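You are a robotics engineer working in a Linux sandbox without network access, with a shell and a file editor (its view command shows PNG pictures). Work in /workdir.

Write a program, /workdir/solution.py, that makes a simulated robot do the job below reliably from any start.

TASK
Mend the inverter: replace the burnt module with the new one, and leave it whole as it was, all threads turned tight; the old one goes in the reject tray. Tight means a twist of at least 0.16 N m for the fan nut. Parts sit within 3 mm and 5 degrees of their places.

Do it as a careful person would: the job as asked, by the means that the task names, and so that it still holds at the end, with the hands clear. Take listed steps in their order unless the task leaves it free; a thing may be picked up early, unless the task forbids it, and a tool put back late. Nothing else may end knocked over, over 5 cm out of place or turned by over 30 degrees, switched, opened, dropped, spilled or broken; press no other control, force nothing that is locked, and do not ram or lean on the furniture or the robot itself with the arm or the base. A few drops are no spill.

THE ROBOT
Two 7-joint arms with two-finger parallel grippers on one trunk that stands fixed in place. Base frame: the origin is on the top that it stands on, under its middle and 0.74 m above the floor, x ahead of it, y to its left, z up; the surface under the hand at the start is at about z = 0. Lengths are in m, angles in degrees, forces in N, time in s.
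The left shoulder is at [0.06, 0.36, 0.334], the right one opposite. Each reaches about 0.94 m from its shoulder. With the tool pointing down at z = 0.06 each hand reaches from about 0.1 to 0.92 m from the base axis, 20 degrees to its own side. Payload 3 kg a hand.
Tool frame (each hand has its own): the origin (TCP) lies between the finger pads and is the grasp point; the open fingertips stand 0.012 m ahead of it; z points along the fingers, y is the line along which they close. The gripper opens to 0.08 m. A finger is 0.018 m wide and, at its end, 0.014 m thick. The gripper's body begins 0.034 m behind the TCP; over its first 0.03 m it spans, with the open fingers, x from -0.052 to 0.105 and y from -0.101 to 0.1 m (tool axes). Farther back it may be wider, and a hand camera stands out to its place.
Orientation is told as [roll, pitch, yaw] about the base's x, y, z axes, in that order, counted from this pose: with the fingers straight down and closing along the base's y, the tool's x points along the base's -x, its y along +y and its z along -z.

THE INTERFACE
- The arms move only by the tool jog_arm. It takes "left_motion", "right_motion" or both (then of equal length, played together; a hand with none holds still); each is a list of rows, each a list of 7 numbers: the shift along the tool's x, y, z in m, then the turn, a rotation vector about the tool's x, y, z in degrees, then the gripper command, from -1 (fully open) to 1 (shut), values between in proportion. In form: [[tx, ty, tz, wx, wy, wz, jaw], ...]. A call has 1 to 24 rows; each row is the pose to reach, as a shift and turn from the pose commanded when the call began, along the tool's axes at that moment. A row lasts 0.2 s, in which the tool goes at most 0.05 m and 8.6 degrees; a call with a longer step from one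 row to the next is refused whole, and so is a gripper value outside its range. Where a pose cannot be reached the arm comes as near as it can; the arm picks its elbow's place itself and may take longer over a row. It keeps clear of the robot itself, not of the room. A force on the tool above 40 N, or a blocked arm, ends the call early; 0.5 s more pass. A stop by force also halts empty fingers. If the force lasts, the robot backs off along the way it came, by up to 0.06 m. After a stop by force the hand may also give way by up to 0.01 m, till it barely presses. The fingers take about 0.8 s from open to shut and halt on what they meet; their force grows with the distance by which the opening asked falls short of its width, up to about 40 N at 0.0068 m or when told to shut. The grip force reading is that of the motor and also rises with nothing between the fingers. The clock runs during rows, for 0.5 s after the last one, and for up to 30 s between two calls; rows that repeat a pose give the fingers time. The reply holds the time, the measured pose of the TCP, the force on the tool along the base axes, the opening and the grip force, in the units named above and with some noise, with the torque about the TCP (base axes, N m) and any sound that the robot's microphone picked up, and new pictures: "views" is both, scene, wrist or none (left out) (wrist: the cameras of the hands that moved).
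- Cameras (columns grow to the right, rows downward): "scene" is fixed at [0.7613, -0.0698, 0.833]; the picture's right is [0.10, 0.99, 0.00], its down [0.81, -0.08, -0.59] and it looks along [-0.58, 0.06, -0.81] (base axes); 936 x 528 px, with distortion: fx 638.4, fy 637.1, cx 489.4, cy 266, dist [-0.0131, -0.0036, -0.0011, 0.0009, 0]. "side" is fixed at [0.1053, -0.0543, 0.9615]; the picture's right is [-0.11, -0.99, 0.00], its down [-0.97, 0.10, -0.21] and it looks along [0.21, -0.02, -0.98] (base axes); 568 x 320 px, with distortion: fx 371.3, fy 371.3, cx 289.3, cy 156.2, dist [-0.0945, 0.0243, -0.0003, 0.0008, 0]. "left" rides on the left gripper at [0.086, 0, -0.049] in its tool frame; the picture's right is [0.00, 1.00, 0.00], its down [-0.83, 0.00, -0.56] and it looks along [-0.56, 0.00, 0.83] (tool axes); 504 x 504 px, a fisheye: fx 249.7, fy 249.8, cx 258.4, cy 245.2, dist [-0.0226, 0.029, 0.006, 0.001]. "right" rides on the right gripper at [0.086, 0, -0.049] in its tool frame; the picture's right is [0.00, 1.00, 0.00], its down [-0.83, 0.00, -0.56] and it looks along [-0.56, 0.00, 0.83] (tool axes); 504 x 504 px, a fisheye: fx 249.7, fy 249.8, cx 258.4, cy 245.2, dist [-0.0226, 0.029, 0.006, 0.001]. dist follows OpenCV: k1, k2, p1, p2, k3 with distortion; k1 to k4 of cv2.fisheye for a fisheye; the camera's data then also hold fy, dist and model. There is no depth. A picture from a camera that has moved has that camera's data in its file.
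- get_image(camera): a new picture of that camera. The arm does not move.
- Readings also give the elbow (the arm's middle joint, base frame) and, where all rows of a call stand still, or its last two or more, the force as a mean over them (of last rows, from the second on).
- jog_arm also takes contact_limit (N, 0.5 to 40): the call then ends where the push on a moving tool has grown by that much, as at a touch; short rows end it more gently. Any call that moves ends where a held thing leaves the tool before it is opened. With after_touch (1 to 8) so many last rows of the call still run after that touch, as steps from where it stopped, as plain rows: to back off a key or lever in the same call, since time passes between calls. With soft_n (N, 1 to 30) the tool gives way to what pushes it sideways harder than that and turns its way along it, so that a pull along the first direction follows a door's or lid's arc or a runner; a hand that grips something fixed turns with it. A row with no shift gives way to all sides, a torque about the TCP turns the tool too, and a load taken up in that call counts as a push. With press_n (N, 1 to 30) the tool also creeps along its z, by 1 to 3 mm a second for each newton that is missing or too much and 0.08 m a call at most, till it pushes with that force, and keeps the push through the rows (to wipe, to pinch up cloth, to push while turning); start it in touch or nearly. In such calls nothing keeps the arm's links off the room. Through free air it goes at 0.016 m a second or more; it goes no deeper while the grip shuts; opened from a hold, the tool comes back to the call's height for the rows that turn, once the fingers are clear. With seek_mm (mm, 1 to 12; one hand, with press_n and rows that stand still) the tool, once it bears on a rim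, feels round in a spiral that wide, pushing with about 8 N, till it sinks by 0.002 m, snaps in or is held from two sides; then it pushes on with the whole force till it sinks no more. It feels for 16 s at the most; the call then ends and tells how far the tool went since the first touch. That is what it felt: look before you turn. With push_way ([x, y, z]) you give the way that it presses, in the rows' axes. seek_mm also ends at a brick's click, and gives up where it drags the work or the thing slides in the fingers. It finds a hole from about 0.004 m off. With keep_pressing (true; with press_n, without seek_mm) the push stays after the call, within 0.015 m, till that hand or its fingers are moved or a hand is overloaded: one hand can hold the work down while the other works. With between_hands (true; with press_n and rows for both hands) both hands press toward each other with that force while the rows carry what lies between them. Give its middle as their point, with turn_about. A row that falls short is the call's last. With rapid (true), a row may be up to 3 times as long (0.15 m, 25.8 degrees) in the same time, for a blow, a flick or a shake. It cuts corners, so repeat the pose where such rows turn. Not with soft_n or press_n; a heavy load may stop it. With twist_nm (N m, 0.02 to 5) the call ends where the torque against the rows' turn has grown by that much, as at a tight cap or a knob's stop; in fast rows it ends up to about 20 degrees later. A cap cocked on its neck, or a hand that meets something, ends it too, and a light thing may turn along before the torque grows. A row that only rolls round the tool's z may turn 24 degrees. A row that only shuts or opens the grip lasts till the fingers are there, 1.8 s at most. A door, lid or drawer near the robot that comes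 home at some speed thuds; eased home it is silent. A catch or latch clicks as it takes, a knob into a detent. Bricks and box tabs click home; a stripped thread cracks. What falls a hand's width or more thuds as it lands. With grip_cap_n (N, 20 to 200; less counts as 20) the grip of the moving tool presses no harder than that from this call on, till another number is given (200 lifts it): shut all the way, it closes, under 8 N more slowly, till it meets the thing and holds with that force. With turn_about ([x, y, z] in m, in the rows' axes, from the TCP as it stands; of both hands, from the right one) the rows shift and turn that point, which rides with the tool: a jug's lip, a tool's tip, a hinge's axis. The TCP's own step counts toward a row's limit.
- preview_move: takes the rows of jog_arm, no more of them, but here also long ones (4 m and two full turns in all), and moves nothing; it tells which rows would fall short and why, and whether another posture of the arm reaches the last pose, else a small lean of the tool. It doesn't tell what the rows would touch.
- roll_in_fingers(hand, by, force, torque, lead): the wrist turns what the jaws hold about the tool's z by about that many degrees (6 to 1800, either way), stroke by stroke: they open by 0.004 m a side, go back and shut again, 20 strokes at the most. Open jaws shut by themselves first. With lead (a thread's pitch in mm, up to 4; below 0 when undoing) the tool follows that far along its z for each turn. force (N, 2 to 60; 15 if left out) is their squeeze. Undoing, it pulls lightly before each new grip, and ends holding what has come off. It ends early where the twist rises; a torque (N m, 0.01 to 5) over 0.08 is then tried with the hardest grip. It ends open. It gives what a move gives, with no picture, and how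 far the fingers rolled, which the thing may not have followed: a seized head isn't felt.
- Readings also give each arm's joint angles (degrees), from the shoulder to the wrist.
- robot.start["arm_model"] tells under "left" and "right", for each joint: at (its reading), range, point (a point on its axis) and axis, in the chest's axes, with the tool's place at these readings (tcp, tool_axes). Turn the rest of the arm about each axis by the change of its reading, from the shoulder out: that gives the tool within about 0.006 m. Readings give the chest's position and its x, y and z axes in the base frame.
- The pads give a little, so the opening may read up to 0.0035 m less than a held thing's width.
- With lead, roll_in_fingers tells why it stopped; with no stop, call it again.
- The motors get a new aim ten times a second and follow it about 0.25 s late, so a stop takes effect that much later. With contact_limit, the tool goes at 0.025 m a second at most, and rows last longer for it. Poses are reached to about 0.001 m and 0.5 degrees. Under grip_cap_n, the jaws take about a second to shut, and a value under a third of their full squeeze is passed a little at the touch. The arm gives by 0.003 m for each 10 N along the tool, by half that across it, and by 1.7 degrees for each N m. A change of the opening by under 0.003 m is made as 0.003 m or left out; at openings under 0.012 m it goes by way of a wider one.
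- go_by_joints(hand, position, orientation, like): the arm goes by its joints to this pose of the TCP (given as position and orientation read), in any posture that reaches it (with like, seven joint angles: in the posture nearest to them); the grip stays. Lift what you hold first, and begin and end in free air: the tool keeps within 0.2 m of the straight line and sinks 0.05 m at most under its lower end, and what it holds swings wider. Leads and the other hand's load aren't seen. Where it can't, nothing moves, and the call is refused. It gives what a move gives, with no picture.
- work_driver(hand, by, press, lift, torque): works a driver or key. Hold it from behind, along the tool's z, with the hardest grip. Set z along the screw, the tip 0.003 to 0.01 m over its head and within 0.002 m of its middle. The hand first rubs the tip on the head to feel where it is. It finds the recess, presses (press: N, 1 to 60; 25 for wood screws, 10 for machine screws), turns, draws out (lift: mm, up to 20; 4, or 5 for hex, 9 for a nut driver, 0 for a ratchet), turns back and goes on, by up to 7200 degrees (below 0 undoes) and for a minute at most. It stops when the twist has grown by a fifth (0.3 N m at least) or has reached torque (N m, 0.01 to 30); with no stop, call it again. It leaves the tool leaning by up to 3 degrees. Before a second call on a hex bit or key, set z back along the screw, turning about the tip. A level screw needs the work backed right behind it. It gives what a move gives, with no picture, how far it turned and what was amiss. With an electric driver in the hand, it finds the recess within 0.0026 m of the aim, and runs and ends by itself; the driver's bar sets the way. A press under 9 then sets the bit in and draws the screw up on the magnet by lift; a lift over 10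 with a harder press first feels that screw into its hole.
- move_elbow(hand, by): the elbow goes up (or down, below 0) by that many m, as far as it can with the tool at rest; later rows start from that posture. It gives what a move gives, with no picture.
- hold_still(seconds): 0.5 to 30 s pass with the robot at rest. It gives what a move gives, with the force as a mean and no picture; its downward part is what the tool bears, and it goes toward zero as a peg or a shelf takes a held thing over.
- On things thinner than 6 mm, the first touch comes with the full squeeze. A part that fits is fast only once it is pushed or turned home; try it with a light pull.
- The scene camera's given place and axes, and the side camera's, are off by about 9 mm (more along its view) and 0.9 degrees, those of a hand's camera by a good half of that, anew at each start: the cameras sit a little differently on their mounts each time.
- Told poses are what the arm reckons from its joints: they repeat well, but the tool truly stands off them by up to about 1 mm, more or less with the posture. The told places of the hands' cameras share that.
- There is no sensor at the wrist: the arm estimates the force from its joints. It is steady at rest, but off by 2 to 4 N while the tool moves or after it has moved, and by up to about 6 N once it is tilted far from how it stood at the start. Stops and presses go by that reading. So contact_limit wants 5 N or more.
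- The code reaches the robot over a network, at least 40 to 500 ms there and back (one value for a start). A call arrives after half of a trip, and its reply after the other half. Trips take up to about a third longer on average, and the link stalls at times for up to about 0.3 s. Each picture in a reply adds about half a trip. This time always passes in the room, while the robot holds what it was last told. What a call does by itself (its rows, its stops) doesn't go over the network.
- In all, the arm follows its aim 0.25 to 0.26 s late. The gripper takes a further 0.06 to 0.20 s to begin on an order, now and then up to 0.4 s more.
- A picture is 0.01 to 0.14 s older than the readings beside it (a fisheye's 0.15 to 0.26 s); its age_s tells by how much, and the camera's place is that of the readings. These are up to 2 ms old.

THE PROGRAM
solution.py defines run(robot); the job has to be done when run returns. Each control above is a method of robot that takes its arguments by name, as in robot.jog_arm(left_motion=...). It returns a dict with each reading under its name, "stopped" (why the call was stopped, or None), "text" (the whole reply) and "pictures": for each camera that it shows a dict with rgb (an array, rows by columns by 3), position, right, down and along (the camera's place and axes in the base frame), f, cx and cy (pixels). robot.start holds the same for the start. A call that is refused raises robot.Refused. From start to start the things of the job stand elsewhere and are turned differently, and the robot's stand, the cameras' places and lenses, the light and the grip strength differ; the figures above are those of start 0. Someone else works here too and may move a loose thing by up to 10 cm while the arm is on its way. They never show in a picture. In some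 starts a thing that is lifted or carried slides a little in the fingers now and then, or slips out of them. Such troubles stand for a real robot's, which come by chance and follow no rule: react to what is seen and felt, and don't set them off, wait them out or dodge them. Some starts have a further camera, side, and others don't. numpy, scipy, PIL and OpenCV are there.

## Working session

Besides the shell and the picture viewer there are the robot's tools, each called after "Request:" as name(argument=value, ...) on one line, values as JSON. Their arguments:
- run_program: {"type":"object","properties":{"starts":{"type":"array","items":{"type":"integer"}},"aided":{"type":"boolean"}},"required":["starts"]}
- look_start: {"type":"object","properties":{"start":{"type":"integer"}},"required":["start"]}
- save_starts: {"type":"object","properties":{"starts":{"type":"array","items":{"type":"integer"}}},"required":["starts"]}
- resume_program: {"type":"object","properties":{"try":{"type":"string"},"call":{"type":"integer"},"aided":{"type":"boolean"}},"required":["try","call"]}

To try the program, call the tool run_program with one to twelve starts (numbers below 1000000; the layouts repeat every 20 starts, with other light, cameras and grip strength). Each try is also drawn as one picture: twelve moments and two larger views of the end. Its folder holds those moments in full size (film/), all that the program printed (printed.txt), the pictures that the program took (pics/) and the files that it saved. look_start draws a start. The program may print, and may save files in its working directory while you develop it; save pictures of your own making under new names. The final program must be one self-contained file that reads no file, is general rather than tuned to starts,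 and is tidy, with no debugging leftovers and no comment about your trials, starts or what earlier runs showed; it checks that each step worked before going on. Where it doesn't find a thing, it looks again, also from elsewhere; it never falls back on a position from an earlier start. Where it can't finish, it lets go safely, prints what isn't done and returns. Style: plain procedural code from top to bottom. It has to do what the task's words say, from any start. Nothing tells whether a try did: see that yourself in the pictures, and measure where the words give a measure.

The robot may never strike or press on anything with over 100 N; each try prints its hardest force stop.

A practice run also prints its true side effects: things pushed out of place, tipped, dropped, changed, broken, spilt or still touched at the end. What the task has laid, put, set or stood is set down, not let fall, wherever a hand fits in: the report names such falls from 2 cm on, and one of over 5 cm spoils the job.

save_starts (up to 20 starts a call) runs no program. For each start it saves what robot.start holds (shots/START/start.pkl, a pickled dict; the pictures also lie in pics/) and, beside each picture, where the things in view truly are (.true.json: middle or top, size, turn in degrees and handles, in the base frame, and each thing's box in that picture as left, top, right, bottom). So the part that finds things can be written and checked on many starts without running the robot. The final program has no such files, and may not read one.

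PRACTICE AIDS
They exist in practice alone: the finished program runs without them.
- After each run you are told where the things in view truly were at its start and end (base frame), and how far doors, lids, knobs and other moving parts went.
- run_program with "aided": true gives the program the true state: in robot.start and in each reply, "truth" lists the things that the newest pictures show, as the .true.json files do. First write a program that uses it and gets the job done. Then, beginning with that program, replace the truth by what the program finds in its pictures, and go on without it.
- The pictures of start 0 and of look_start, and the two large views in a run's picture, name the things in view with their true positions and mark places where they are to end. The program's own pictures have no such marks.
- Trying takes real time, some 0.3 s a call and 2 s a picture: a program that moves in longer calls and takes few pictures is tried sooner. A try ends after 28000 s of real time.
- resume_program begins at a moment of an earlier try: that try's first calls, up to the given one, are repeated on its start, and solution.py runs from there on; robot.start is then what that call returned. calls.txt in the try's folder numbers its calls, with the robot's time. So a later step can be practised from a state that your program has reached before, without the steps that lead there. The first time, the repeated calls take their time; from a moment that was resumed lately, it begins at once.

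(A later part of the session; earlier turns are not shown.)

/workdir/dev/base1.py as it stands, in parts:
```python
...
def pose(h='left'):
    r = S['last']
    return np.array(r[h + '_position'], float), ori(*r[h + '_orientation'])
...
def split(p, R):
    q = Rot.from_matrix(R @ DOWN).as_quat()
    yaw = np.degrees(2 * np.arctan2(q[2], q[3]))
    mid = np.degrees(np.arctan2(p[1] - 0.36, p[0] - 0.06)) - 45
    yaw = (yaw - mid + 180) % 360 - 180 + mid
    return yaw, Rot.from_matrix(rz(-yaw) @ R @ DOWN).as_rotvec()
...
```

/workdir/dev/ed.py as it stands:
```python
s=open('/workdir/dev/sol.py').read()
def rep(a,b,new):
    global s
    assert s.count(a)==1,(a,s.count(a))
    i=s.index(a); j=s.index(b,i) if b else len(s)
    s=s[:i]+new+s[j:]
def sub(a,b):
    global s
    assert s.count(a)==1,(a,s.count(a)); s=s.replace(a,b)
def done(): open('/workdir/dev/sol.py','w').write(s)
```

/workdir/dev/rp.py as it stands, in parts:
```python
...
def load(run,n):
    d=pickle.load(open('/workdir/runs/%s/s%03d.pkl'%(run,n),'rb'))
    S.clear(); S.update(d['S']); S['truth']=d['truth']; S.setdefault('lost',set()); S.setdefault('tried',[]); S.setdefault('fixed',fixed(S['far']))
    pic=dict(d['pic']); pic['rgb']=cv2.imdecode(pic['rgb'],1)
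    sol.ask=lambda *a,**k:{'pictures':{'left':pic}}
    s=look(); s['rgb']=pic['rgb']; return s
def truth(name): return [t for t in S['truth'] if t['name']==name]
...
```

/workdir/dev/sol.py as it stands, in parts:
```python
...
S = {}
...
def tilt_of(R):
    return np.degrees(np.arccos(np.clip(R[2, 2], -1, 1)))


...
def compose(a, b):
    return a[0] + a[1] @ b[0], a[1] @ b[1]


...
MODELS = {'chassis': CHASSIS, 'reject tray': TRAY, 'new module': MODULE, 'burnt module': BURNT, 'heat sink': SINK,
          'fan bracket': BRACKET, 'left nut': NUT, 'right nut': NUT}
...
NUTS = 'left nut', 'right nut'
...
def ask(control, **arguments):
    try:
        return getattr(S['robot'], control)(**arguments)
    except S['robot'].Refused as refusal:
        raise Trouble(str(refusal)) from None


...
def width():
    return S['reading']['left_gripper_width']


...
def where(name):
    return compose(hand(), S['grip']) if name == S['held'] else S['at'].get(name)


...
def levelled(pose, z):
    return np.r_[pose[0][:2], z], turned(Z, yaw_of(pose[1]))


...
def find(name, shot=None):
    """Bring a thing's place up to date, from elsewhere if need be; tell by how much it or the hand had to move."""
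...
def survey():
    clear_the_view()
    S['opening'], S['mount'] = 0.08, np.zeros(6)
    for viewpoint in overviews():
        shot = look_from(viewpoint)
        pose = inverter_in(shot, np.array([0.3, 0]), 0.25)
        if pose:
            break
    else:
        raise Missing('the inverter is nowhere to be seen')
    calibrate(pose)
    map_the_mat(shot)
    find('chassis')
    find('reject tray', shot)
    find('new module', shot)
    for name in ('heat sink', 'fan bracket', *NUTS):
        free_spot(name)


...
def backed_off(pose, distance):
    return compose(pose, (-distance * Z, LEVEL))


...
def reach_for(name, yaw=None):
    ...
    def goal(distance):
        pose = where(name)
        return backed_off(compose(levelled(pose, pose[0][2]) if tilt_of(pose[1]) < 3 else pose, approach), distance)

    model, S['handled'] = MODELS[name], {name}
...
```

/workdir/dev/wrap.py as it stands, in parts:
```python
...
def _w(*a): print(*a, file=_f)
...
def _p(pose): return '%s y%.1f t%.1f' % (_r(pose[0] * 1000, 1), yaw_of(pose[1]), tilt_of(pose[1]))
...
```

View /workdir/runs/025_start9/film.png

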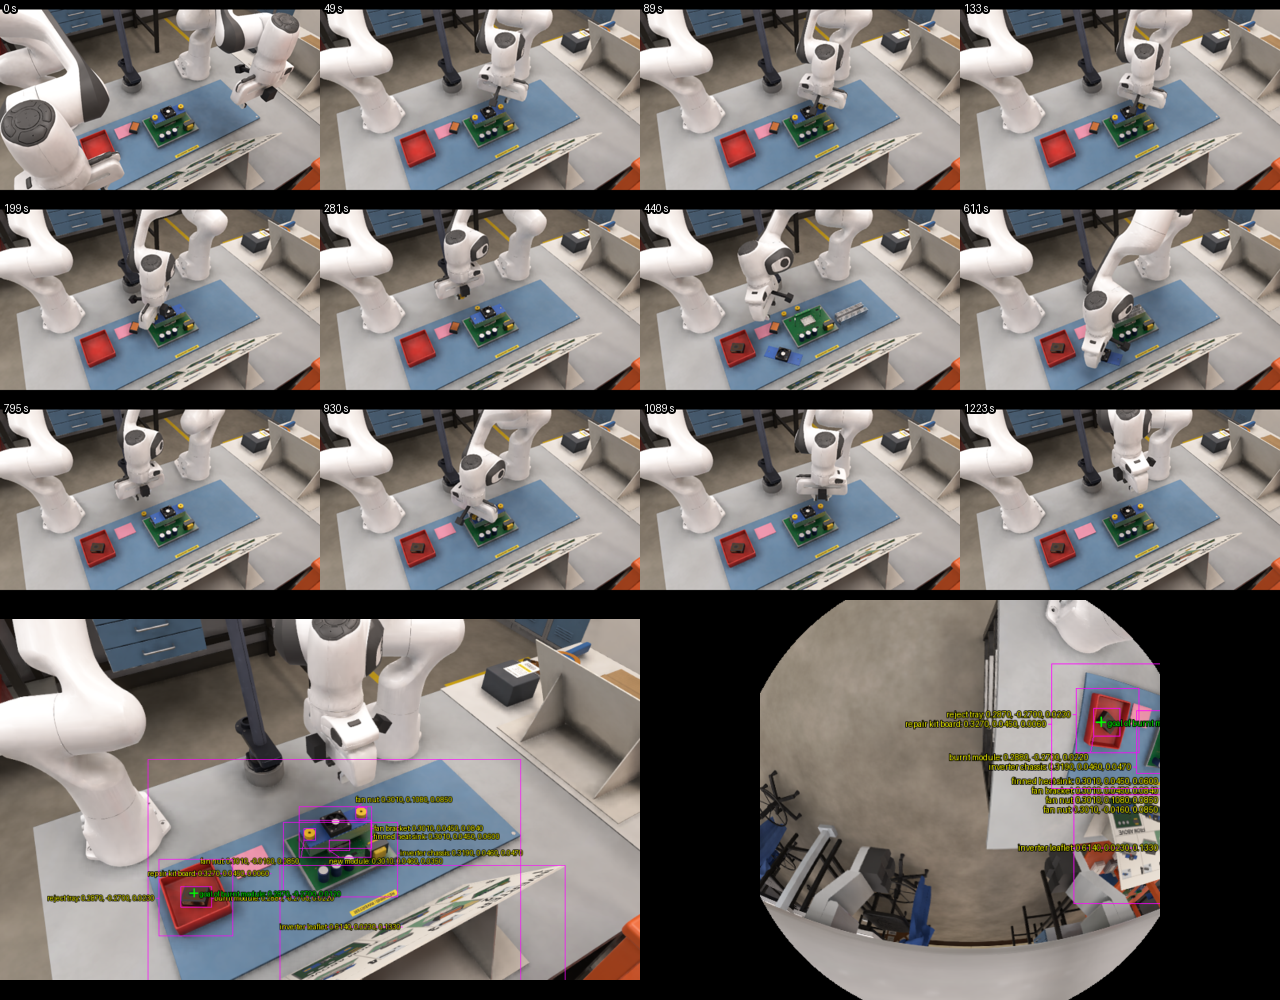

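```bash
cd /workdir/dev; cat > /tmp/e1.py <<'E'
import sys; sys.path.insert(0,'/workdir/dev')
from ed import *
sub('''        pose = where(name)
        return backed_off(compose(levelled(pose, pose[0][2]) if tilt_of(pose[1]) < 3 else pose, approach), distance)
''','''        point, R = where(name)
        if name in NUTS and name in S['fitted']:
            # Turning a nut draws the loose chassis towards the hand's axis, so let that be towards where it stood.
            point = point + np.clip((S['home'] - where('chassis')[0]) * [0.5, 0.5, 0], -0.0007, 0.0007)
        return backed_off(compose(levelled((point, R), point[2]) if tilt_of(R) < 3 else (point, R), approach), distance)
''')
sub('''    find('chassis')
    find('reject tray', shot)
''','''    find('chassis')
    S['home'] = where('chassis')[0]
    find('reject tray', shot)
''')
done()
E
python3 /tmp/e1.py; cat > h_drop2.py <<'E'

_jog = jog
_D = {'n': 0, 'rng': None}
_P = {'heat sink': .10, 'fan bracket': .14, 'new module': .16, 'burnt module': .16, 'left nut': .09, 'right nut': .09}
def jog(rows, **options):
    if _D['rng'] is None:
        st = S['robot'].start; _D['rng'] = np.random.default_rng(int(abs(st['left_position'][0] * 1e4 + st['right_position'][1] * 1e5)) + SEED)
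    rng = _D['rng']
    if S['held'] and _D['n'] < 4 and np.linalg.norm(rows[-1][:3]) > 0.03 and width() > 0.015 and rng.random() < _P[S['held']] * (1.6 if abs(rows[-1][2]) < .02 else .7):
        _D['n'] += 1
        _jog(rows[:rng.integers(1, len(rows) + 1)], **options)
        _w('DROP', S['held'], _p(where(S['held']))); print('DROP', S['held'])
        S['reading'] = ask('jog_arm', left_motion=[[0, 0, 0, 0, 0, 0, 1 - min(.08, width() + .008) / .04]] * 2)
        return _jog([[0, 0, 0, 0, 0, 0, 1]])
    return _jog(rows, **options)
E
cd ..; cp dev/sol.py dev/sol_026.py; (cat dev/sol.py dev/wrap.py dev/h_drop2.py; echo "SEED = 1") > solution.py; python3 -c "import solution"; rm -f log.txt
```

```text
(no output)
```

Request:
run_program(starts=[1,2,4,5,7,8,12,13,15,17,18,19], aided=true)

```text
start 1: the program ran to its end; ended at 1308 s after 748 calls; force stops 0; side effects: none; picture: runs/026_start1/film.png
truly, at the start (base frame, m): finned heat sink middle [0.354, -0.055, 0.06], turned -90.0 degrees; fan bracket middle [0.354, -0.055, 0.084], turned -90.0 degrees; new module middle [0.251, -0.041, 0.018], turned 100.0 degrees; fan nut middle [0.354, 0.007, 0.085], turned -90.0 degrees; fan nut middle [0.354, -0.117, 0.085], turned -90.0 degrees; burnt module middle [0.354, -0.055, 0.035], turned -90.0 degrees; reject tray top [0.337, -0.37, 0.012], turned -90.0 degrees; inverter leaflet middle [0.671, -0.05, 0.133], turned -94.0 degrees; inverter chassis middle [0.372, -0.055, 0.047], turned -90.0 degrees; repair kit board middle [0.377, -0.055, 0.006], turned -90.0 degrees; reject tray middle [0.337, -0.37, 0.023], turned -90.0 degrees
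truly, at the end (base frame, m): finned heat sink middle [0.353, -0.055, 0.06], turned -90.0 degrees; fan bracket middle [0.354, -0.055, 0.084], turned 90.0 degrees; new module middle [0.354, -0.055, 0.035], turned 90.0 degrees; fan nut middle [0.354, 0.007, 0.085], turned -150.0 degrees; fan nut middle [0.354, -0.117, 0.085], turned -94.0 degrees; burnt module middle [0.337, -0.371, 0.022], turned -120.0 degrees; reject tray top [0.337, -0.37, 0.012], turned -90.0 degrees; inverter chassis middle [0.372, -0.055, 0.047], turned -90.0 degrees; repair kit board middle [0.377, -0.055, 0.006], turned -90.0 degrees; inverter leaflet middle [0.671, -0.05, 0.133], turned -94.0 degrees; reject tray middle [0.337, -0.37, 0.023], turned -90.0 degrees
DROP heat sink
Mishap: the heat sink has slipped out of the fingers
DROP fan bracket
Mishap: the fan bracket has slipped out of the fingers
DROP fan bracket
Mishap: the fan bracket has slipped out of the fingers
DROP fan bracket
Mishap: the fan bracket has slipped out of the fingers
The inverter is mended.
time 1308.3 cpu 250 MB 267

start 2: the program ran to its end; ended at 3912 s after 1085 calls; force stops 0; side effects: none; picture: runs/026_start2/film.png
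truly, at the start (base frame, m): finned heat sink middle [0.254, 0.045, 0.06], turned -90.0 degrees; fan bracket middle [0.254, 0.045, 0.084], turned -90.0 degrees; new module middle [0.113, -0.096, 0.015], turned 163.0 degrees; fan nut middle [0.254, 0.107, 0.085], turned -90.0 degrees; fan nut middle [0.254, -0.017, 0.085], turned -90.0 degrees; burnt module middle [0.254, 0.045, 0.035], turned -90.0 degrees; reject tray top [0.237, -0.27, 0.012], turned -90.0 degrees; circuit board middle [0.875, 0.372, 0.118], turned 179.0 degrees; inverter leaflet middle [0.556, -0.028, 0.133], turned -91.0 degrees
truly, at the end (base frame, m): finned heat sink middle [0.35, 0.208, 0.023], turned -45.0 degrees; fan bracket middle [0.361, -0.15, 0.017], turned -90.0 degrees; new module middle [0.113, -0.096, 0.015], turned 164.0 degrees; fan nut middle [0.25, -0.11, 0.015], turned 168.0 degrees; fan nut middle [0.401, 0.05, 0.015], turned -15.0 degrees; burnt module middle [0.254, 0.045, 0.035], turned -90.0 degrees; reject tray top [0.237, -0.27, 0.012], turned -90.0 degrees; reject tray middle [0.237, -0.27, 0.023], turned -90.0 degrees; inverter chassis middle [0.272, 0.045, 0.047], turned -90.0 degrees; repair kit board middle [0.277, 0.045, 0.006], turned -90.0 degrees; inverter leaflet middle [0.556, -0.028, 0.133], turned -91.0 degrees
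Mishap: stopped in row 5 (left hand): the held thing left the tool; the commanded pose is now the measured one
Mishap while withdrawing: the fan bracket has slipped out of the fingers
Mishap: stopped in row 3 (left hand): the held thing left the tool; the commanded pose is now the measured one
Mishap while withdrawing: the fan bracket has slipped out of the fingers
DROP heat sink
Mishap: the heat sink has slipped out of the fingers
Mishap: the heat sink is nowhere to be seen
Could not clear the chassis; going through the steps once more.
Mishap: the heat sink is nowhere to be seen
Not done: clear the chassis; put the burnt module in the reject tray; fit the new module; fit the heat sink; fit the fan bracket; screw on the left nut; screw on the right nut; tighten the nuts; check the inverter
time 3911.7 cpu 3280 MB 262

start 4: the program ran to its end; ended at 790 s after 294 calls; force stops 0; side effects: none; picture: runs/026_start4/film.png
truly, at the start (base frame, m): finned heat sink middle [0.304, 0.045, 0.06], turned -90.0 degrees; fan bracket middle [0.304, 0.045, 0.084], turned -90.0 degrees; new module middle [0.184, -0.022, 0.018], turned -138.0 degrees; fan nut middle [0.304, 0.107, 0.085], turned -90.0 degrees; fan nut middle [0.304, -0.017, 0.085], turned -90.0 degrees; burnt module middle [0.304, 0.045, 0.035], turned -90.0 degrees; reject tray top [0.287, -0.27, 0.012], turned -90.0 degrees; inverter leaflet middle [0.612, -0.067, 0.133], turned -89.0 degrees; inverter chassis middle [0.322, 0.045, 0.047], turned -90.0 degrees; reject tray middle [0.287, -0.27, 0.023], turned -90.0 degrees; repair kit board middle [0.327, 0.045, 0.006], turned -90.0 degrees
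truly, at the end (base frame, m): finned heat sink middle [0.361, 0.239, 0.023], turned -90.0 degrees; fan bracket middle [0.342, -0.044, 0.047], turned -102.0 degrees; new module middle [0.184, -0.022, 0.018], turned -138.0 degrees; fan nut middle [0.21, 0.06, 0.015], turned -60.0 degrees; fan nut middle [0.21, -0.081, 0.015], turned -148.0 degrees; burnt module middle [0.304, 0.045, 0.035], turned -90.0 degrees; reject tray top [0.287, -0.27, 0.012], turned -90.0 degrees; inverter chassis middle [0.322, 0.045, 0.047], turned -90.0 degrees; repair kit board middle [0.327, 0.045, 0.006], turned -90.0 degrees; inverter leaflet middle [0.612, -0.067, 0.133], turned -89.0 degrees; reject tray middle [0.287, -0.27, 0.023], turned -90.0 degrees
DROP fan bracket
Mishap: the fan bracket has slipped out of the fingers
Mishap: there is no room to take the fan bracket
Mishap: there is no room to take the fan bracket
Mishap: there is no room to take the fan bracket
Mishap: there is no room to take the fan bracket
Mishap: there is no room to take the fan bracket
Mishap: there is no room to take the fan bracket
Could not clear the chassis; going through the steps once more.
Mishap: there is no room to take the fan bracket
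Mishap: there is no room to take the fan bracket
Mishap: there is no room to take the fan bracket
Mishap: there is no room to take the fan bracket
Mishap: there is no room to take the fan bracket
Mishap: there is no room to take the fan bracket
Not done: clear the chassis; put the burnt module in the reject tray; fit the new module; fit the heat sink; fit the fan bracket; screw on the left nut; screw on the right nut; tighten the nuts; check the inverter
time 790.0 cpu 548 MB 265

start 5: the program ran to its end; ended at 1125 s after 464 calls; force stops 0; side effects: none; picture: runs/026_start5/film.png
truly, at the start (base frame, m): finned heat sink middle [0.354, -0.005, 0.06], turned -90.0 degrees; fan bracket middle [0.354, -0.005, 0.084], turned -90.0 degrees; new module middle [0.237, -0.041, 0.018], turned 45.0 degrees; fan nut middle [0.354, 0.057, 0.085], turned -90.0 degrees; fan nut middle [0.354, -0.067, 0.085], turned -90.0 degrees; burnt module middle [0.354, -0.005, 0.035], turned -90.0 degrees; reject tray top [0.337, -0.32, 0.012], turned -90.0 degrees; inverter leaflet middle [0.674, -0.034, 0.133], turned -88.0 degrees; reject tray middle [0.337, -0.32, 0.023], turned -90.0 degrees; inverter chassis middle [0.372, -0.005, 0.047], turned -90.0 degrees; repair kit board middle [0.377, -0.005, 0.006], turned -90.0 degrees
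truly, at the end (base frame, m): finned heat sink middle [0.35, 0.189, 0.023], turned -90.0 degrees; fan bracket middle [0.393, -0.072, 0.046], turned -95.0 degrees; new module middle [0.237, -0.041, 0.018], turned 45.0 degrees; fan nut middle [0.259, 0.04, 0.015], turned -60.0 degrees; fan nut middle [0.26, -0.13, 0.015], turned -147.0 degrees; burnt module middle [0.354, -0.005, 0.035], turned -90.0 degrees; reject tray top [0.337, -0.32, 0.012], turned -90.0 degrees; inverter chassis middle [0.372, -0.005, 0.047], turned -90.0 degrees; repair kit board middle [0.377, -0.005, 0.006], turned -90.0 degrees; reject tray middle [0.337, -0.32, 0.023], turned -90.0 degrees; inverter leaflet middle [0.674, -0.034, 0.133], turned -88.0 degrees
DROP fan bracket
Mishap: the fan bracket has slipped out of the fingers
Mishap: the fingers did not close on the fan bracket
Mishap: the fingers did not close on the fan bracket
Mishap: the fingers did not close on the fan bracket
Mishap: the fingers did not close on the fan bracket
Mishap: the fingers did not close on the fan bracket
Mishap: the fingers did not close on the fan bracket
Could not clear the chassis; going through the steps once more.
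Mishap: the fingers did not close on the fan bracket
Mishap: the fingers did not close on the fan bracket
Mishap: the fingers did not close on the fan bracket
Mishap: the fingers did not close on the fan bracket
Mishap: the fingers did not close on the fan bracket
Mishap: the fingers did not close on the fan bracket
Not done: take off the fan bracket; take off the heat sink; clear the chassis; put the burnt module in the reject tray; fit the new module; fit the heat sink; fit the fan bracket; screw on the left nut; screw on the right nut; tighten the nuts; check the inverter
time 1125.3 cpu 568 MB 268

start 7: the program ran to its end; ended at 1034 s after 653 calls; force stops 0; side effects: none; picture: runs/026_start7/film.png
truly, at the start (base frame, m): finned heat sink middle [0.354, -0.005, 0.06], turned -90.0 degrees; fan bracket middle [0.354, -0.005, 0.084], turned -90.0 degrees; new module middle [0.212, -0.17, 0.015], turned 11.0 degrees; fan nut middle [0.354, 0.057, 0.085], turned -90.0 degrees; fan nut middle [0.354, -0.067, 0.085], turned -90.0 degrees; burnt module middle [0.354, -0.005, 0.035], turned -90.0 degrees; reject tray top [0.337, -0.32, 0.012], turned -90.0 degrees; inverter leaflet middle [0.667, 0.051, 0.133], turned -89.0 degrees; inverter chassis middle [0.372, -0.005, 0.047], turned -90.0 degrees; repair kit board middle [0.377, -0.005, 0.006], turned -90.0 degrees; reject tray middle [0.337, -0.32, 0.023], turned -90.0 degrees
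truly, at the end (base frame, m): finned heat sink middle [0.354, -0.004, 0.06], turned -91.0 degrees; fan bracket middle [0.354, -0.003, 0.084], turned -91.0 degrees; new module middle [0.354, -0.004, 0.035], turned -91.0 degrees; fan nut middle [0.354, 0.058, 0.085], turned 132.0 degrees; fan nut middle [0.353, -0.066, 0.085], turned -72.0 degrees; burnt module middle [0.337, -0.324, 0.022], turned 61.0 degrees; reject tray top [0.337, -0.32, 0.012], turned -90.0 degrees; inverter chassis middle [0.372, -0.004, 0.047], turned -91.0 degrees; repair kit board middle [0.377, -0.005, 0.006], turned -90.0 degrees; inverter leaflet middle [0.667, 0.051, 0.133], turned -89.0 degrees; reject tray middle [0.337, -0.32, 0.023], turned -90.0 degrees
DROP left nut
Mishap: the left nut has slipped out of the fingers
DROP left nut
Mishap: the left nut has slipped out of the fingers
DROP left nut
Mishap: the left nut has slipped out of the fingers
DROP burnt module
Mishap: the burnt module has slipped out of the fingers
The inverter is mended.
time 1033.7 cpu 129 MB 254

start 8: the program ran to its end; ended at 1004 s after 608 calls; force stops 0; side effects: none; picture: runs/026_start8/film.png
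truly, at the start (base frame, m): finned heat sink middle [0.254, 0.045, 0.06], turned -90.0 degrees; fan bracket middle [0.254, 0.045, 0.084], turned -90.0 degrees; new module middle [0.154, -0.058, 0.018], turned 178.0 degrees; fan nut middle [0.254, 0.107, 0.085], turned -90.0 degrees; fan nut middle [0.254, -0.017, 0.085], turned -90.0 degrees; burnt module middle [0.254, 0.045, 0.035], turned -90.0 degrees; reject tray top [0.237, -0.27, 0.012], turned -90.0 degrees; inverter leaflet middle [0.554, 0.031, 0.133], turned -94.0 degrees; circuit board middle [0.875, 0.372, 0.118], turned 179.0 degrees; reject tray middle [0.237, -0.27, 0.023], turned -90.0 degrees
truly, at the end (base frame, m): finned heat sink middle [0.255, 0.045, 0.06], turned -90.0 degrees; fan bracket middle [0.254, 0.046, 0.084], turned -90.0 degrees; new module middle [0.254, 0.046, 0.035], turned -90.0 degrees; fan nut middle [0.254, 0.108, 0.085], turned -150.0 degrees; fan nut middle [0.254, -0.016, 0.085], turned -97.0 degrees; burnt module middle [0.237, -0.272, 0.022], turned -120.0 degrees; reject tray top [0.237, -0.27, 0.012], turned -90.0 degrees; inverter chassis middle [0.272, 0.046, 0.047], turned -90.0 degrees; repair kit board middle [0.277, 0.045, 0.006], turned -90.0 degrees; inverter leaflet middle [0.554, 0.031, 0.133], turned -94.0 degrees; reject tray middle [0.237, -0.27, 0.023], turned -90.0 degrees
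The inverter is mended.
time 1004.3 cpu 73 MB 254

start 12: the program ran to its end; ended at 2000 s after 700 calls; force stops 1, the hardest at 40 N; side effects: none; picture: runs/026_start12/film.png
truly, at the start (base frame, m): finned heat sink middle [0.354, 0.045, 0.06], turned -90.0 degrees; fan bracket middle [0.354, 0.045, 0.084], turned -90.0 degrees; new module middle [0.222, -0.141, 0.017], turned 123.0 degrees; fan nut middle [0.354, 0.107, 0.085], turned -90.0 degrees; fan nut middle [0.354, -0.017, 0.085], turned -90.0 degrees; burnt module middle [0.354, 0.045, 0.035], turned -90.0 degrees; reject tray top [0.337, -0.27, 0.012], turned -90.0 degrees; inverter leaflet middle [0.652, -0.021, 0.133], turned -89.0 degrees; inverter chassis middle [0.372, 0.045, 0.047], turned -90.0 degrees; reject tray middle [0.337, -0.27, 0.023], turned -90.0 degrees; repair kit board middle [0.377, 0.045, 0.006], turned -90.0 degrees
truly, at the end (base frame, m): finned heat sink middle [0.36, 0.239, 0.023], turned -90.0 degrees; fan bracket middle [0.396, -0.024, 0.046], turned -94.0 degrees; new module middle [0.221, -0.141, 0.017], turned 123.0 degrees; fan nut middle [0.26, 0.041, 0.015], turned -139.0 degrees; fan nut middle [0.26, -0.081, 0.015], turned -147.0 degrees; burnt module middle [0.354, 0.045, 0.035], turned -90.0 degrees; reject tray top [0.337, -0.27, 0.012], turned -90.0 degrees; inverter chassis middle [0.372, 0.045, 0.047], turned -90.0 degrees; repair kit board middle [0.377, 0.045, 0.006], turned -90.0 degrees; inverter leaflet middle [0.652, -0.021, 0.133], turned -89.0 degrees; reject tray middle [0.337, -0.27, 0.023], turned -90.0 degrees
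DROP fan bracket
Mishap: the fan bracket has slipped out of the fingers
Mishap: the fingers did not close on the fan bracket
Mishap: the fingers did not close on the fan bracket
Mishap: the fingers did not close on the fan bracket
Mishap: the fan bracket does not stay in its place
Mishap: the fan bracket does not stay in its place
Mishap: the fan bracket does not stay in its place
Could not clear the chassis; going through the steps once more.
Mishap: the fingers did not close on the fan bracket
Mishap: the fingers did not close on the fan bracket
Mishap: the fingers did not close on the fan bracket
Mishap: stopped in row 11 (left hand): the force on the tool passed its limit at 40 N (the readings are from after the stop); the commanded pose is now the measured one
Mishap: the fingers did not close on the fan bracket
Mishap: the fingers did not close on the fan bracket
Not done: take off the fan bracket; take off the heat sink; clear the chassis; put the burnt module in the reject tray; fit the new module; fit the heat sink; fit the fan bracket; screw on the left nut; screw on the right nut; tighten the nuts; check the inverter
time 2000.4 cpu 1545 MB 268

start 13: the program ran to its end; ended at 2488 s after 1130 calls; force stops 0; side effects: md burnt was dropped, not set down; picture: runs/026_start13/film.png
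truly, at the start (base frame, m): finned heat sink middle [0.354, 0.045, 0.06], turned -90.0 degrees; fan bracket middle [0.354, 0.045, 0.084], turned -90.0 degrees; new module middle [0.244, -0.077, 0.018], turned 70.0 degrees; fan nut middle [0.354, 0.107, 0.085], turned -90.0 degrees; fan nut middle [0.354, -0.017, 0.085], turned -90.0 degrees; burnt module middle [0.354, 0.045, 0.035], turned -90.0 degrees; reject tray top [0.337, -0.27, 0.012], turned -90.0 degrees; inverter leaflet middle [0.677, -0.054, 0.133], turned -87.0 degrees; reject tray middle [0.337, -0.27, 0.023], turned -90.0 degrees; inverter chassis middle [0.372, 0.045, 0.047], turned -90.0 degrees; repair kit board middle [0.377, 0.045, 0.006], turned -90.0 degrees
truly, at the end (base frame, m): finned heat sink middle [0.353, 0.046, 0.06], turned -91.0 degrees; fan bracket middle [0.352, 0.045, 0.084], turned -91.0 degrees; new module middle [0.353, 0.046, 0.035], turned 89.0 degrees; fan nut middle [0.354, 0.108, 0.085], turned 73.0 degrees; fan nut middle [0.352, -0.016, 0.085], turned -109.0 degrees; burnt module middle [0.319, -0.252, 0.022], turned -148.0 degrees; reject tray top [0.337, -0.27, 0.012], turned -90.0 degrees; inverter chassis middle [0.371, 0.045, 0.047], turned -91.0 degrees; repair kit board middle [0.377, 0.045, 0.006], turned -90.0 degrees; inverter leaflet middle [0.677, -0.054, 0.133], turned -87.0 degrees; reject tray middle [0.337, -0.27, 0.023], turned -90.0 degrees
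DROP left nut
Mishap: the left nut has slipped out of the fingers
DROP burnt module
Mishap: the burnt module has slipped out of the fingers
Mishap: the burnt module is nowhere to be seen
Could not put the burnt module in the reject tray; going through the steps once more.
DROP new module
Mishap: the new module has slipped out of the fingers
DROP heat sink
Mishap: the heat sink has slipped out of the fingers
Mishap: the left nut has shifted in the fingers
Mishap: the right nut does not sit right
Mishap: the right nut does not sit right
The inverter is mended.
time 2487.9 cpu 826 MB 254

start 15: the program ran to its end; ended at 4156 s after 1125 calls; force stops 0; side effects: none; picture: runs/026_start15/film.png
truly, at the start (base frame, m): finned heat sink middle [0.304, 0.045, 0.06], turned -90.0 degrees; fan bracket middle [0.304, 0.045, 0.084], turned -90.0 degrees; new module middle [0.183, -0.107, 0.018], turned -13.0 degrees; fan nut middle [0.304, 0.107, 0.085], turned -90.0 degrees; fan nut middle [0.304, -0.017, 0.085], turned -90.0 degrees; burnt module middle [0.304, 0.045, 0.035], turned -90.0 degrees; reject tray top [0.287, -0.27, 0.012], turned -90.0 degrees; inverter leaflet middle [0.62, 0.13, 0.133], turned -87.0 degrees; reject tray middle [0.287, -0.27, 0.023], turned -90.0 degrees; inverter chassis middle [0.322, 0.045, 0.047], turned -90.0 degrees; repair kit board middle [0.327, 0.045, 0.006], turned -90.0 degrees
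truly, at the end (base frame, m): finned heat sink middle [0.323, 0.147, 0.05], turned -70.0 degrees; fan bracket middle [0.401, -0.119, 0.017], turned -135.0 degrees; new module middle [0.304, 0.045, 0.035], turned -90.0 degrees; fan nut middle [0.21, 0.041, 0.015], turned -69.0 degrees; fan nut middle [0.21, -0.03, 0.015], turned -67.0 degrees; burnt module middle [0.286, -0.273, 0.022], turned -120.0 degrees; reject tray top [0.287, -0.27, 0.012], turned -90.0 degrees; reject tray middle [0.287, -0.27, 0.023], turned -90.0 degrees; repair kit board middle [0.327, 0.045, 0.006], turned -90.0 degrees; inverter chassis middle [0.322, 0.045, 0.047], turned -90.0 degrees
DROP heat sink
Mishap: the heat sink has slipped out of the fingers
Mishap: the heat sink is nowhere to be seen
Could not fit the heat sink; going through the steps once more.
Mishap: the heat sink is nowhere to be seen
Not done: clear the chassis; put the burnt module in the reject tray; fit the new module; fit the heat sink; fit the fan bracket; screw on the left nut; screw on the right nut; tighten the nuts; check the inverter
time 4155.5 cpu 3208 MB 254

start 17: the program ran to its end; ended at 3177 s after 966 calls; force stops 0; side effects: none; picture: runs/026_start17/film.png
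truly, at the start (base frame, m): finned heat sink middle [0.254, -0.055, 0.06], turned -90.0 degrees; fan bracket middle [0.254, -0.055, 0.084], turned -90.0 degrees; new module middle [0.13, -0.222, 0.018], turned -23.0 degrees; fan nut middle [0.254, 0.007, 0.085], turned -90.0 degrees; fan nut middle [0.254, -0.117, 0.085], turned -90.0 degrees; burnt module middle [0.254, -0.055, 0.035], turned -90.0 degrees; reject tray top [0.237, -0.37, 0.012], turned -90.0 degrees; inverter leaflet middle [0.561, -0.023, 0.133], turned -94.0 degrees; reject tray middle [0.237, -0.37, 0.023], turned -90.0 degrees; inverter chassis middle [0.272, -0.055, 0.047], turned -90.0 degrees
truly, at the end (base frame, m): finned heat sink middle [0.231, 0.139, 0.023], turned -86.0 degrees; fan bracket middle [0.36, -0.249, 0.017], turned -90.0 degrees; new module middle [0.254, -0.055, 0.035], turned 90.0 degrees; fan nut middle [0.161, -0.08, 0.015], turned -46.0 degrees; fan nut middle [0.25, -0.211, 0.015], turned 176.0 degrees; burnt module middle [0.219, -0.381, 0.022], turned -140.0 degrees; reject tray top [0.237, -0.37, 0.012], turned -90.0 degrees; reject tray middle [0.237, -0.37, 0.023], turned -90.0 degrees; inverter chassis middle [0.272, -0.055, 0.047], turned -90.0 degrees; repair kit board middle [0.277, -0.055, 0.006], turned -90.0 degrees; inverter leaflet middle [0.561, -0.023, 0.133], turned -94.0 degrees
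DROP burnt module
Mishap: the burnt module has slipped out of the fingers
Mishap: the hand fell short of its goal
Mishap: the heat sink is nowhere to be seen
Could not fit the heat sink; going through the steps once more.
Mishap: the heat sink is nowhere to be seen
Not done: clear the chassis; put the burnt module in the reject tray; fit the new module; fit the heat sink; fit the fan bracket; screw on the left nut; screw on the right nut; tighten the nuts; check the inverter
time 3176.6 cpu 2255 MB 254

start 18: the program ran to its end; ended at 5105 s after 1381 calls; force stops 0; side effects: none; picture: runs/026_start18/film.png
truly, at the start (base frame, m): finned heat sink middle [0.304, -0.005, 0.06], turned -90.0 degrees; fan bracket middle [0.304, -0.005, 0.084], turned -90.0 degrees; new module middle [0.161, -0.208, 0.015], turned 167.0 degrees; fan nut middle [0.304, 0.057, 0.085], turned -90.0 degrees; fan nut middle [0.304, -0.067, 0.085], turned -90.0 degrees; burnt module middle [0.304, -0.005, 0.035], turned -90.0 degrees; reject tray top [0.287, -0.32, 0.012], turned -90.0 degrees; inverter leaflet middle [0.618, -0.054, 0.133], turned -87.0 degrees; reject tray middle [0.287, -0.32, 0.023], turned -90.0 degrees; inverter chassis middle [0.322, -0.005, 0.047], turned -90.0 degrees; repair kit board middle [0.327, -0.005, 0.006], turned -90.0 degrees
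truly, at the end (base frame, m): finned heat sink middle [0.334, 0.01, 0.061], turned -91.0 degrees; fan bracket middle [0.4, -0.169, 0.017], turned -135.0 degrees; new module middle [0.161, -0.208, 0.015], turned 168.0 degrees; fan nut middle [0.211, -0.011, 0.015], turned 52.0 degrees; fan nut middle [0.209, -0.13, 0.015], turned 69.0 degrees; burnt module middle [0.304, -0.006, 0.035], turned -90.0 degrees; reject tray top [0.287, -0.32, 0.012], turned -90.0 degrees; reject tray middle [0.287, -0.32, 0.023], turned -90.0 degrees; inverter chassis middle [0.322, -0.006, 0.047], turned -90.0 degrees; repair kit board middle [0.327, -0.005, 0.006], turned -90.0 degrees
DROP left nut
Mishap: the left nut has slipped out of the fingers
Mishap: the right nut has slipped out of the fingers
DROP fan bracket
Mishap: the fan bracket has slipped out of the fingers
DROP heat sink
Mishap: the heat sink has slipped out of the fingers
Mishap: the heat sink is nowhere to be seen
Could not clear the chassis; going through the steps once more.
Mishap: the heat sink is nowhere to be seen
Not done: clear the chassis; put the burnt module in the reject tray; fit the new module; fit the heat sink; fit the fan bracket; screw on the left nut; screw on the right nut; tighten the nuts; check the inverter
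time 5105.4 cpu 4939 MB 262

start 19: the program ran to its end; ended at 1500 s after 773 calls; force stops 1, the hardest at 40 N; side effects: none; picture: runs/026_start19/film.png
truly, at the start (base frame, m): finned heat sink middle [0.254, -0.005, 0.06], turned -90.0 degrees; fan bracket middle [0.254, -0.005, 0.084], turned -90.0 degrees; new module middle [0.132, -0.163, 0.018], turned 36.0 degrees; fan nut middle [0.254, 0.057, 0.085], turned -90.0 degrees; fan nut middle [0.254, -0.067, 0.085], turned -90.0 degrees; burnt module middle [0.254, -0.005, 0.035], turned -90.0 degrees; reject tray top [0.237, -0.32, 0.012], turned -90.0 degrees; inverter leaflet middle [0.561, -0.086, 0.133], turned -86.0 degrees; reject tray middle [0.237, -0.32, 0.023], turned -90.0 degrees; inverter chassis middle [0.272, -0.005, 0.047], turned -90.0 degrees
truly, at the end (base frame, m): finned heat sink middle [0.252, -0.002, 0.06], turned -89.0 degrees; fan bracket middle [0.253, -0.001, 0.084], turned 91.0 degrees; new module middle [0.252, -0.001, 0.035], turned 91.0 degrees; fan nut middle [0.251, 0.061, 0.085], turned -166.0 degrees; fan nut middle [0.253, -0.063, 0.085], turned -155.0 degrees; burnt module middle [0.239, -0.32, 0.022], turned -120.0 degrees; reject tray top [0.237, -0.32, 0.012], turned -90.0 degrees; inverter chassis middle [0.27, -0.001, 0.047], turned -89.0 degrees; repair kit board middle [0.277, -0.005, 0.006], turned -90.0 degrees; inverter leaflet middle [0.561, -0.086, 0.133], turned -86.0 degrees; reject tray middle [0.237, -0.32, 0.023], turned -90.0 degrees
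DROP fan bracket
Mishap: the fan bracket has slipped out of the fingers
DROP fan bracket
Mishap: the fan bracket has slipped out of the fingers
DROP burnt module
Mishap: the burnt module has slipped out of the fingers
DROP burnt module
Mishap: the burnt module has slipped out of the fingers
Mishap: the left nut is fast on the chassis
Mishap: stopped in row 1 (left hand): the force on the tool passed its limit at 40 N (the readings are from after the stop); the commanded pose is now the measured one
The inverter is mended.
time 1500.2 cpu 229 MB 264
```

```bash
cd /workdir; cat > dev/t19.py <<'E'
# list drops with the following examine
from rp import *
import re
ims=[]
for run in sys.argv[1:]:
    L=open('/workdir/runs/%s/log.txt'%run).read().split('\n'); armed=None
    for i,l in enumerate(L):
        if l.startswith('!!') and ('slipped' in l or 'left the tool' in l) and not armed:
            name=[n for n in MODELS if n in l or n in ' '.join(L[i:i+6])]; armed=name[0] if name else '?'
        if armed and l.startswith('>> examine'):
            name=l.split("'")[1]; ns=[]; j=i
            while not L[j].startswith(('<< examine','!! examine')):
                if L[j].startswith('  shot'): ns.append(int(L[j].split()[1]))
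                j+=1
            s=load(run,ns[-1]); tn={'heat sink': 'finned heat sink', 'left nut': 'fan nut', 'right nut': 'fan nut'}.get(name,name)
            print(run,name,ns,l[-18:],L[j][11:],[(t['centre'],t['yaw'],t['tilt']) for t in truth(tn) if 'centre' in t]); armed=None
E
cd dev; python3 t19.py $(cd ../runs; ls -d 026_* 025_start{0,4,6})
```

```text
025_start0 heat sink [38, 39, 40]  '[0.36, 0.2406]'] [357.7, 240.3, 23.1] y0.3 t0.2 | 322.0 21.6s [([0.358, 0.24, 0.023], -90.0, 0)]
025_start4 right nut [12, 13, 14] 0.2296, -0.0699]'] [245.8, -84.7, 14.0] y38.6 t179.0 | 98.0 3.5s [([0.21, 0.06, 0.015], -60.0, 0), ([0.245, -0.085, 0.015], 164.0, 180)]
025_start6 new module [29, 30, 31] 0.1741, -0.0782]'] [174.2, -80.2, 20.5] y73.0 t5.2 | 122.0 11.6s [([0.175, -0.081, 0.02], 164.0, 6)]
026_start1 heat sink [38, 39, 40] [0.3506, 0.1392]'] [350.4, 139.4, 22.7] y-0.1 t0.1 | 300.3333 47.9s [([0.35, 0.14, 0.023], -90.0, 0)]
026_start1 fan bracket [50, 51, 52] 0.4608, -0.2504]'] [460.7, -249.6, 16.4] y0.0 t0.4 | 200.0 41.9s [([0.461, -0.249, 0.017], -90.0, 0)]
026_start1 fan bracket [56, 57, 58] 0.3995, -0.1383]'] [393.7, -139.1, 62.2] y-172.0 t51.2 | 145.3333 45.4s [([0.394, -0.139, 0.062], -93.0, 51)]
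026_start1 fan bracket [66, 67, 68] 0.4592, -0.2507]'] [459.2, -249.9, 16.5] y0.2 t0.4 | 205.0 43.2s [([0.459, -0.25, 0.017], 90.0, 0)]
026_start12 fan bracket [16, 17, 18] [0.3836, -0.011]'] [387.1, -23.6, 56.2] y2.5 t50.1 | 47.3333 58.3s [([0.398, -0.023, 0.047], -88.0, 130)]
026_start13 left nut [8, 9, 10] [0.2717, 0.0576]'] [272.0, 57.2, 14.6] y-59.5 t1.8 | 67.6667 5.6s [([0.272, 0.057, 0.015], 129.0, 0), ([0.354, -0.017, 0.085], -90.0, 0)]
026_start13 burnt module [26, 27, 28] 0.3387, -0.2407]'] [319.5, -253.3, 21.7] y18.0 t150.6 | 11.6667 30.7s [([0.319, -0.252, 0.022], -148.0, 180)]
026_start13 new module [161, 162, 163] [0.3533, 0.0449]'] [352.8, 44.8, 36.7] y-0.1 t0.2 | 84.3333 15.8s [([0.353, 0.045, 0.036], 90.0, 0)]
026_start13 heat sink [172, 173, 174] [0.3518, 0.0457]'] [353.9, 45.9, 60.0] y-0.3 t0.2 | 264.3333 29.6s [([0.354, 0.046, 0.06], -90.0, 0)]
026_start15 heat sink [34, 35, 36] [0.3314, 0.1417]'] [342.3, 133.0, 51.8] y-174.7 t106.1 | 16.0 44.0s [([0.323, 0.147, 0.05], -70.0, 28)]
026_start17 burnt module [25, 26, 27] 0.2349, -0.3743]'] [219.3, -381.8, 21.8] y-49.9 t0.8 | 98.0 30.7s [([0.219, -0.381, 0.022], -140.0, 0)]
026_start18 left nut [8, 9, 10] '[0.3044, 0.057]'] [304.0, 57.2, 90.0] y-0.6 t0.5 | 89.0 5.5s [([0.304, 0.057, 0.09], -39.0, 0), ([0.304, -0.067, 0.085], -90.0, 0)]
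026_start18 right nut [18, 19, 20] 0.2092, -0.1306]'] [209.5, -130.3, 14.7] y-158.9 t2.1 | 72.0 5.7s [([0.211, -0.011, 0.015], 52.0, 0), ([0.209, -0.13, 0.015], 69.0, 0)]
026_start18 fan bracket [24, 25, 26] 0.4002, -0.1701]'] [400.5, -169.4, 17.1] y134.5 t0.4 | 190.6667 75.9s [([0.4, -0.169, 0.017], -135.0, 0)]
026_start18 heat sink [29, 30, 31] [0.3098, 0.0267]'] [329.9, -0.7, 62.0] y156.8 t117.3 | 9.0 40.8s [([0.334, 0.01, 0.061], -91.0, 42)]
026_start19 fan bracket [16, 17, 18] 0.3045, -0.0894]'] [293.6, -87.3, 44.6] y1.9 t41.4 | 162.0 74.2s [([0.294, -0.087, 0.045], -89.0, 41)]
026_start19 fan bracket [26, 27, 28] 0.3204, -0.1673]'] [323.0, -171.5, 16.6] y123.1 t0.4 | 197.6667 47.2s [([0.323, -0.171, 0.017], -148.0, 0)]
026_start19 burnt module [32, 33, 34] [0.2547, -0.006]'] [254.3, -6.0, 36.4] y-178.3 t0.7 | 81.3333 16.8s [([0.254, -0.006, 0.036], -89.0, 0)]
026_start19 burnt module [38, 39, 40] 0.2572, -0.1043]'] [272.2, -117.6, 28.6] y164.1 t22.6 | 100.0 15.7s [([0.272, -0.117, 0.028], -108.0, 23)]
026_start2 fan bracket [16, 17, 18] [0.2529, 0.0458]'] [253.2, 45.5, 83.9] y0.3 t0.3 | 185.6667 59.8s [([0.254, 0.045, 0.084], -90.0, 0)]
026_start2 fan bracket [21, 22, 23] [0.2529, 0.0452]'] [254.1, 45.0, 84.3] y0.3 t0.3 | 180.0 70.6s [([0.254, 0.045, 0.084], -90.0, 0)]
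026_start2 heat sink [30, 31, 32] [0.3501, 0.2095]'] None | 0 35.0s [([0.35, 0.208, 0.023], -45.0, 0)]
026_start4 fan bracket [16, 17, 18] 0.3356, -0.0106]'] [342.2, -44.0, 46.6] y167.8 t90.0 | 110.0 55.8s [([0.342, -0.044, 0.047], -102.0, 90)]
026_start5 fan bracket [16, 17, 18] 0.3845, -0.0611]'] [383.9, -71.0, 56.3] y175.2 t43.6 | 77.6667 62.1s [([0.393, -0.072, 0.046], -95.0, 137)]
026_start7 left nut [8, 9, 10] '[0.3533, 0.057]'] [353.7, 56.9, 89.6] y-0.7 t0.4 | 96.0 5.6s [([0.354, 0.057, 0.09], -15.0, 0), ([0.354, -0.067, 0.085], -90.0, 0)]
026_start7 left nut [13, 14, 15] [0.3029, 0.0208]'] [303.7, 20.2, 40.3] y-93.0 t2.2 | 82.6667 4.5s [([0.304, 0.02, 0.04], 28.0, 0), ([0.354, -0.067, 0.085], -90.0, 0)]
026_start7 left nut [31, 32, 33] 0.2634, -0.0079]'] [264.0, -7.7, 14.9] y139.0 t1.9 | 78.0 8.3s [([0.264, -0.008, 0.015], -170.0, 0), ([0.261, 0.06, 0.015], -57.0, 0)]
026_start7 burnt module [37, 38, 39] 0.3404, -0.2595]'] [387.9, -220.1, 21.5] y-175.9 t4.9 | 116.0 26.3s [([0.388, -0.22, 0.021], 95.0, 5)]
```

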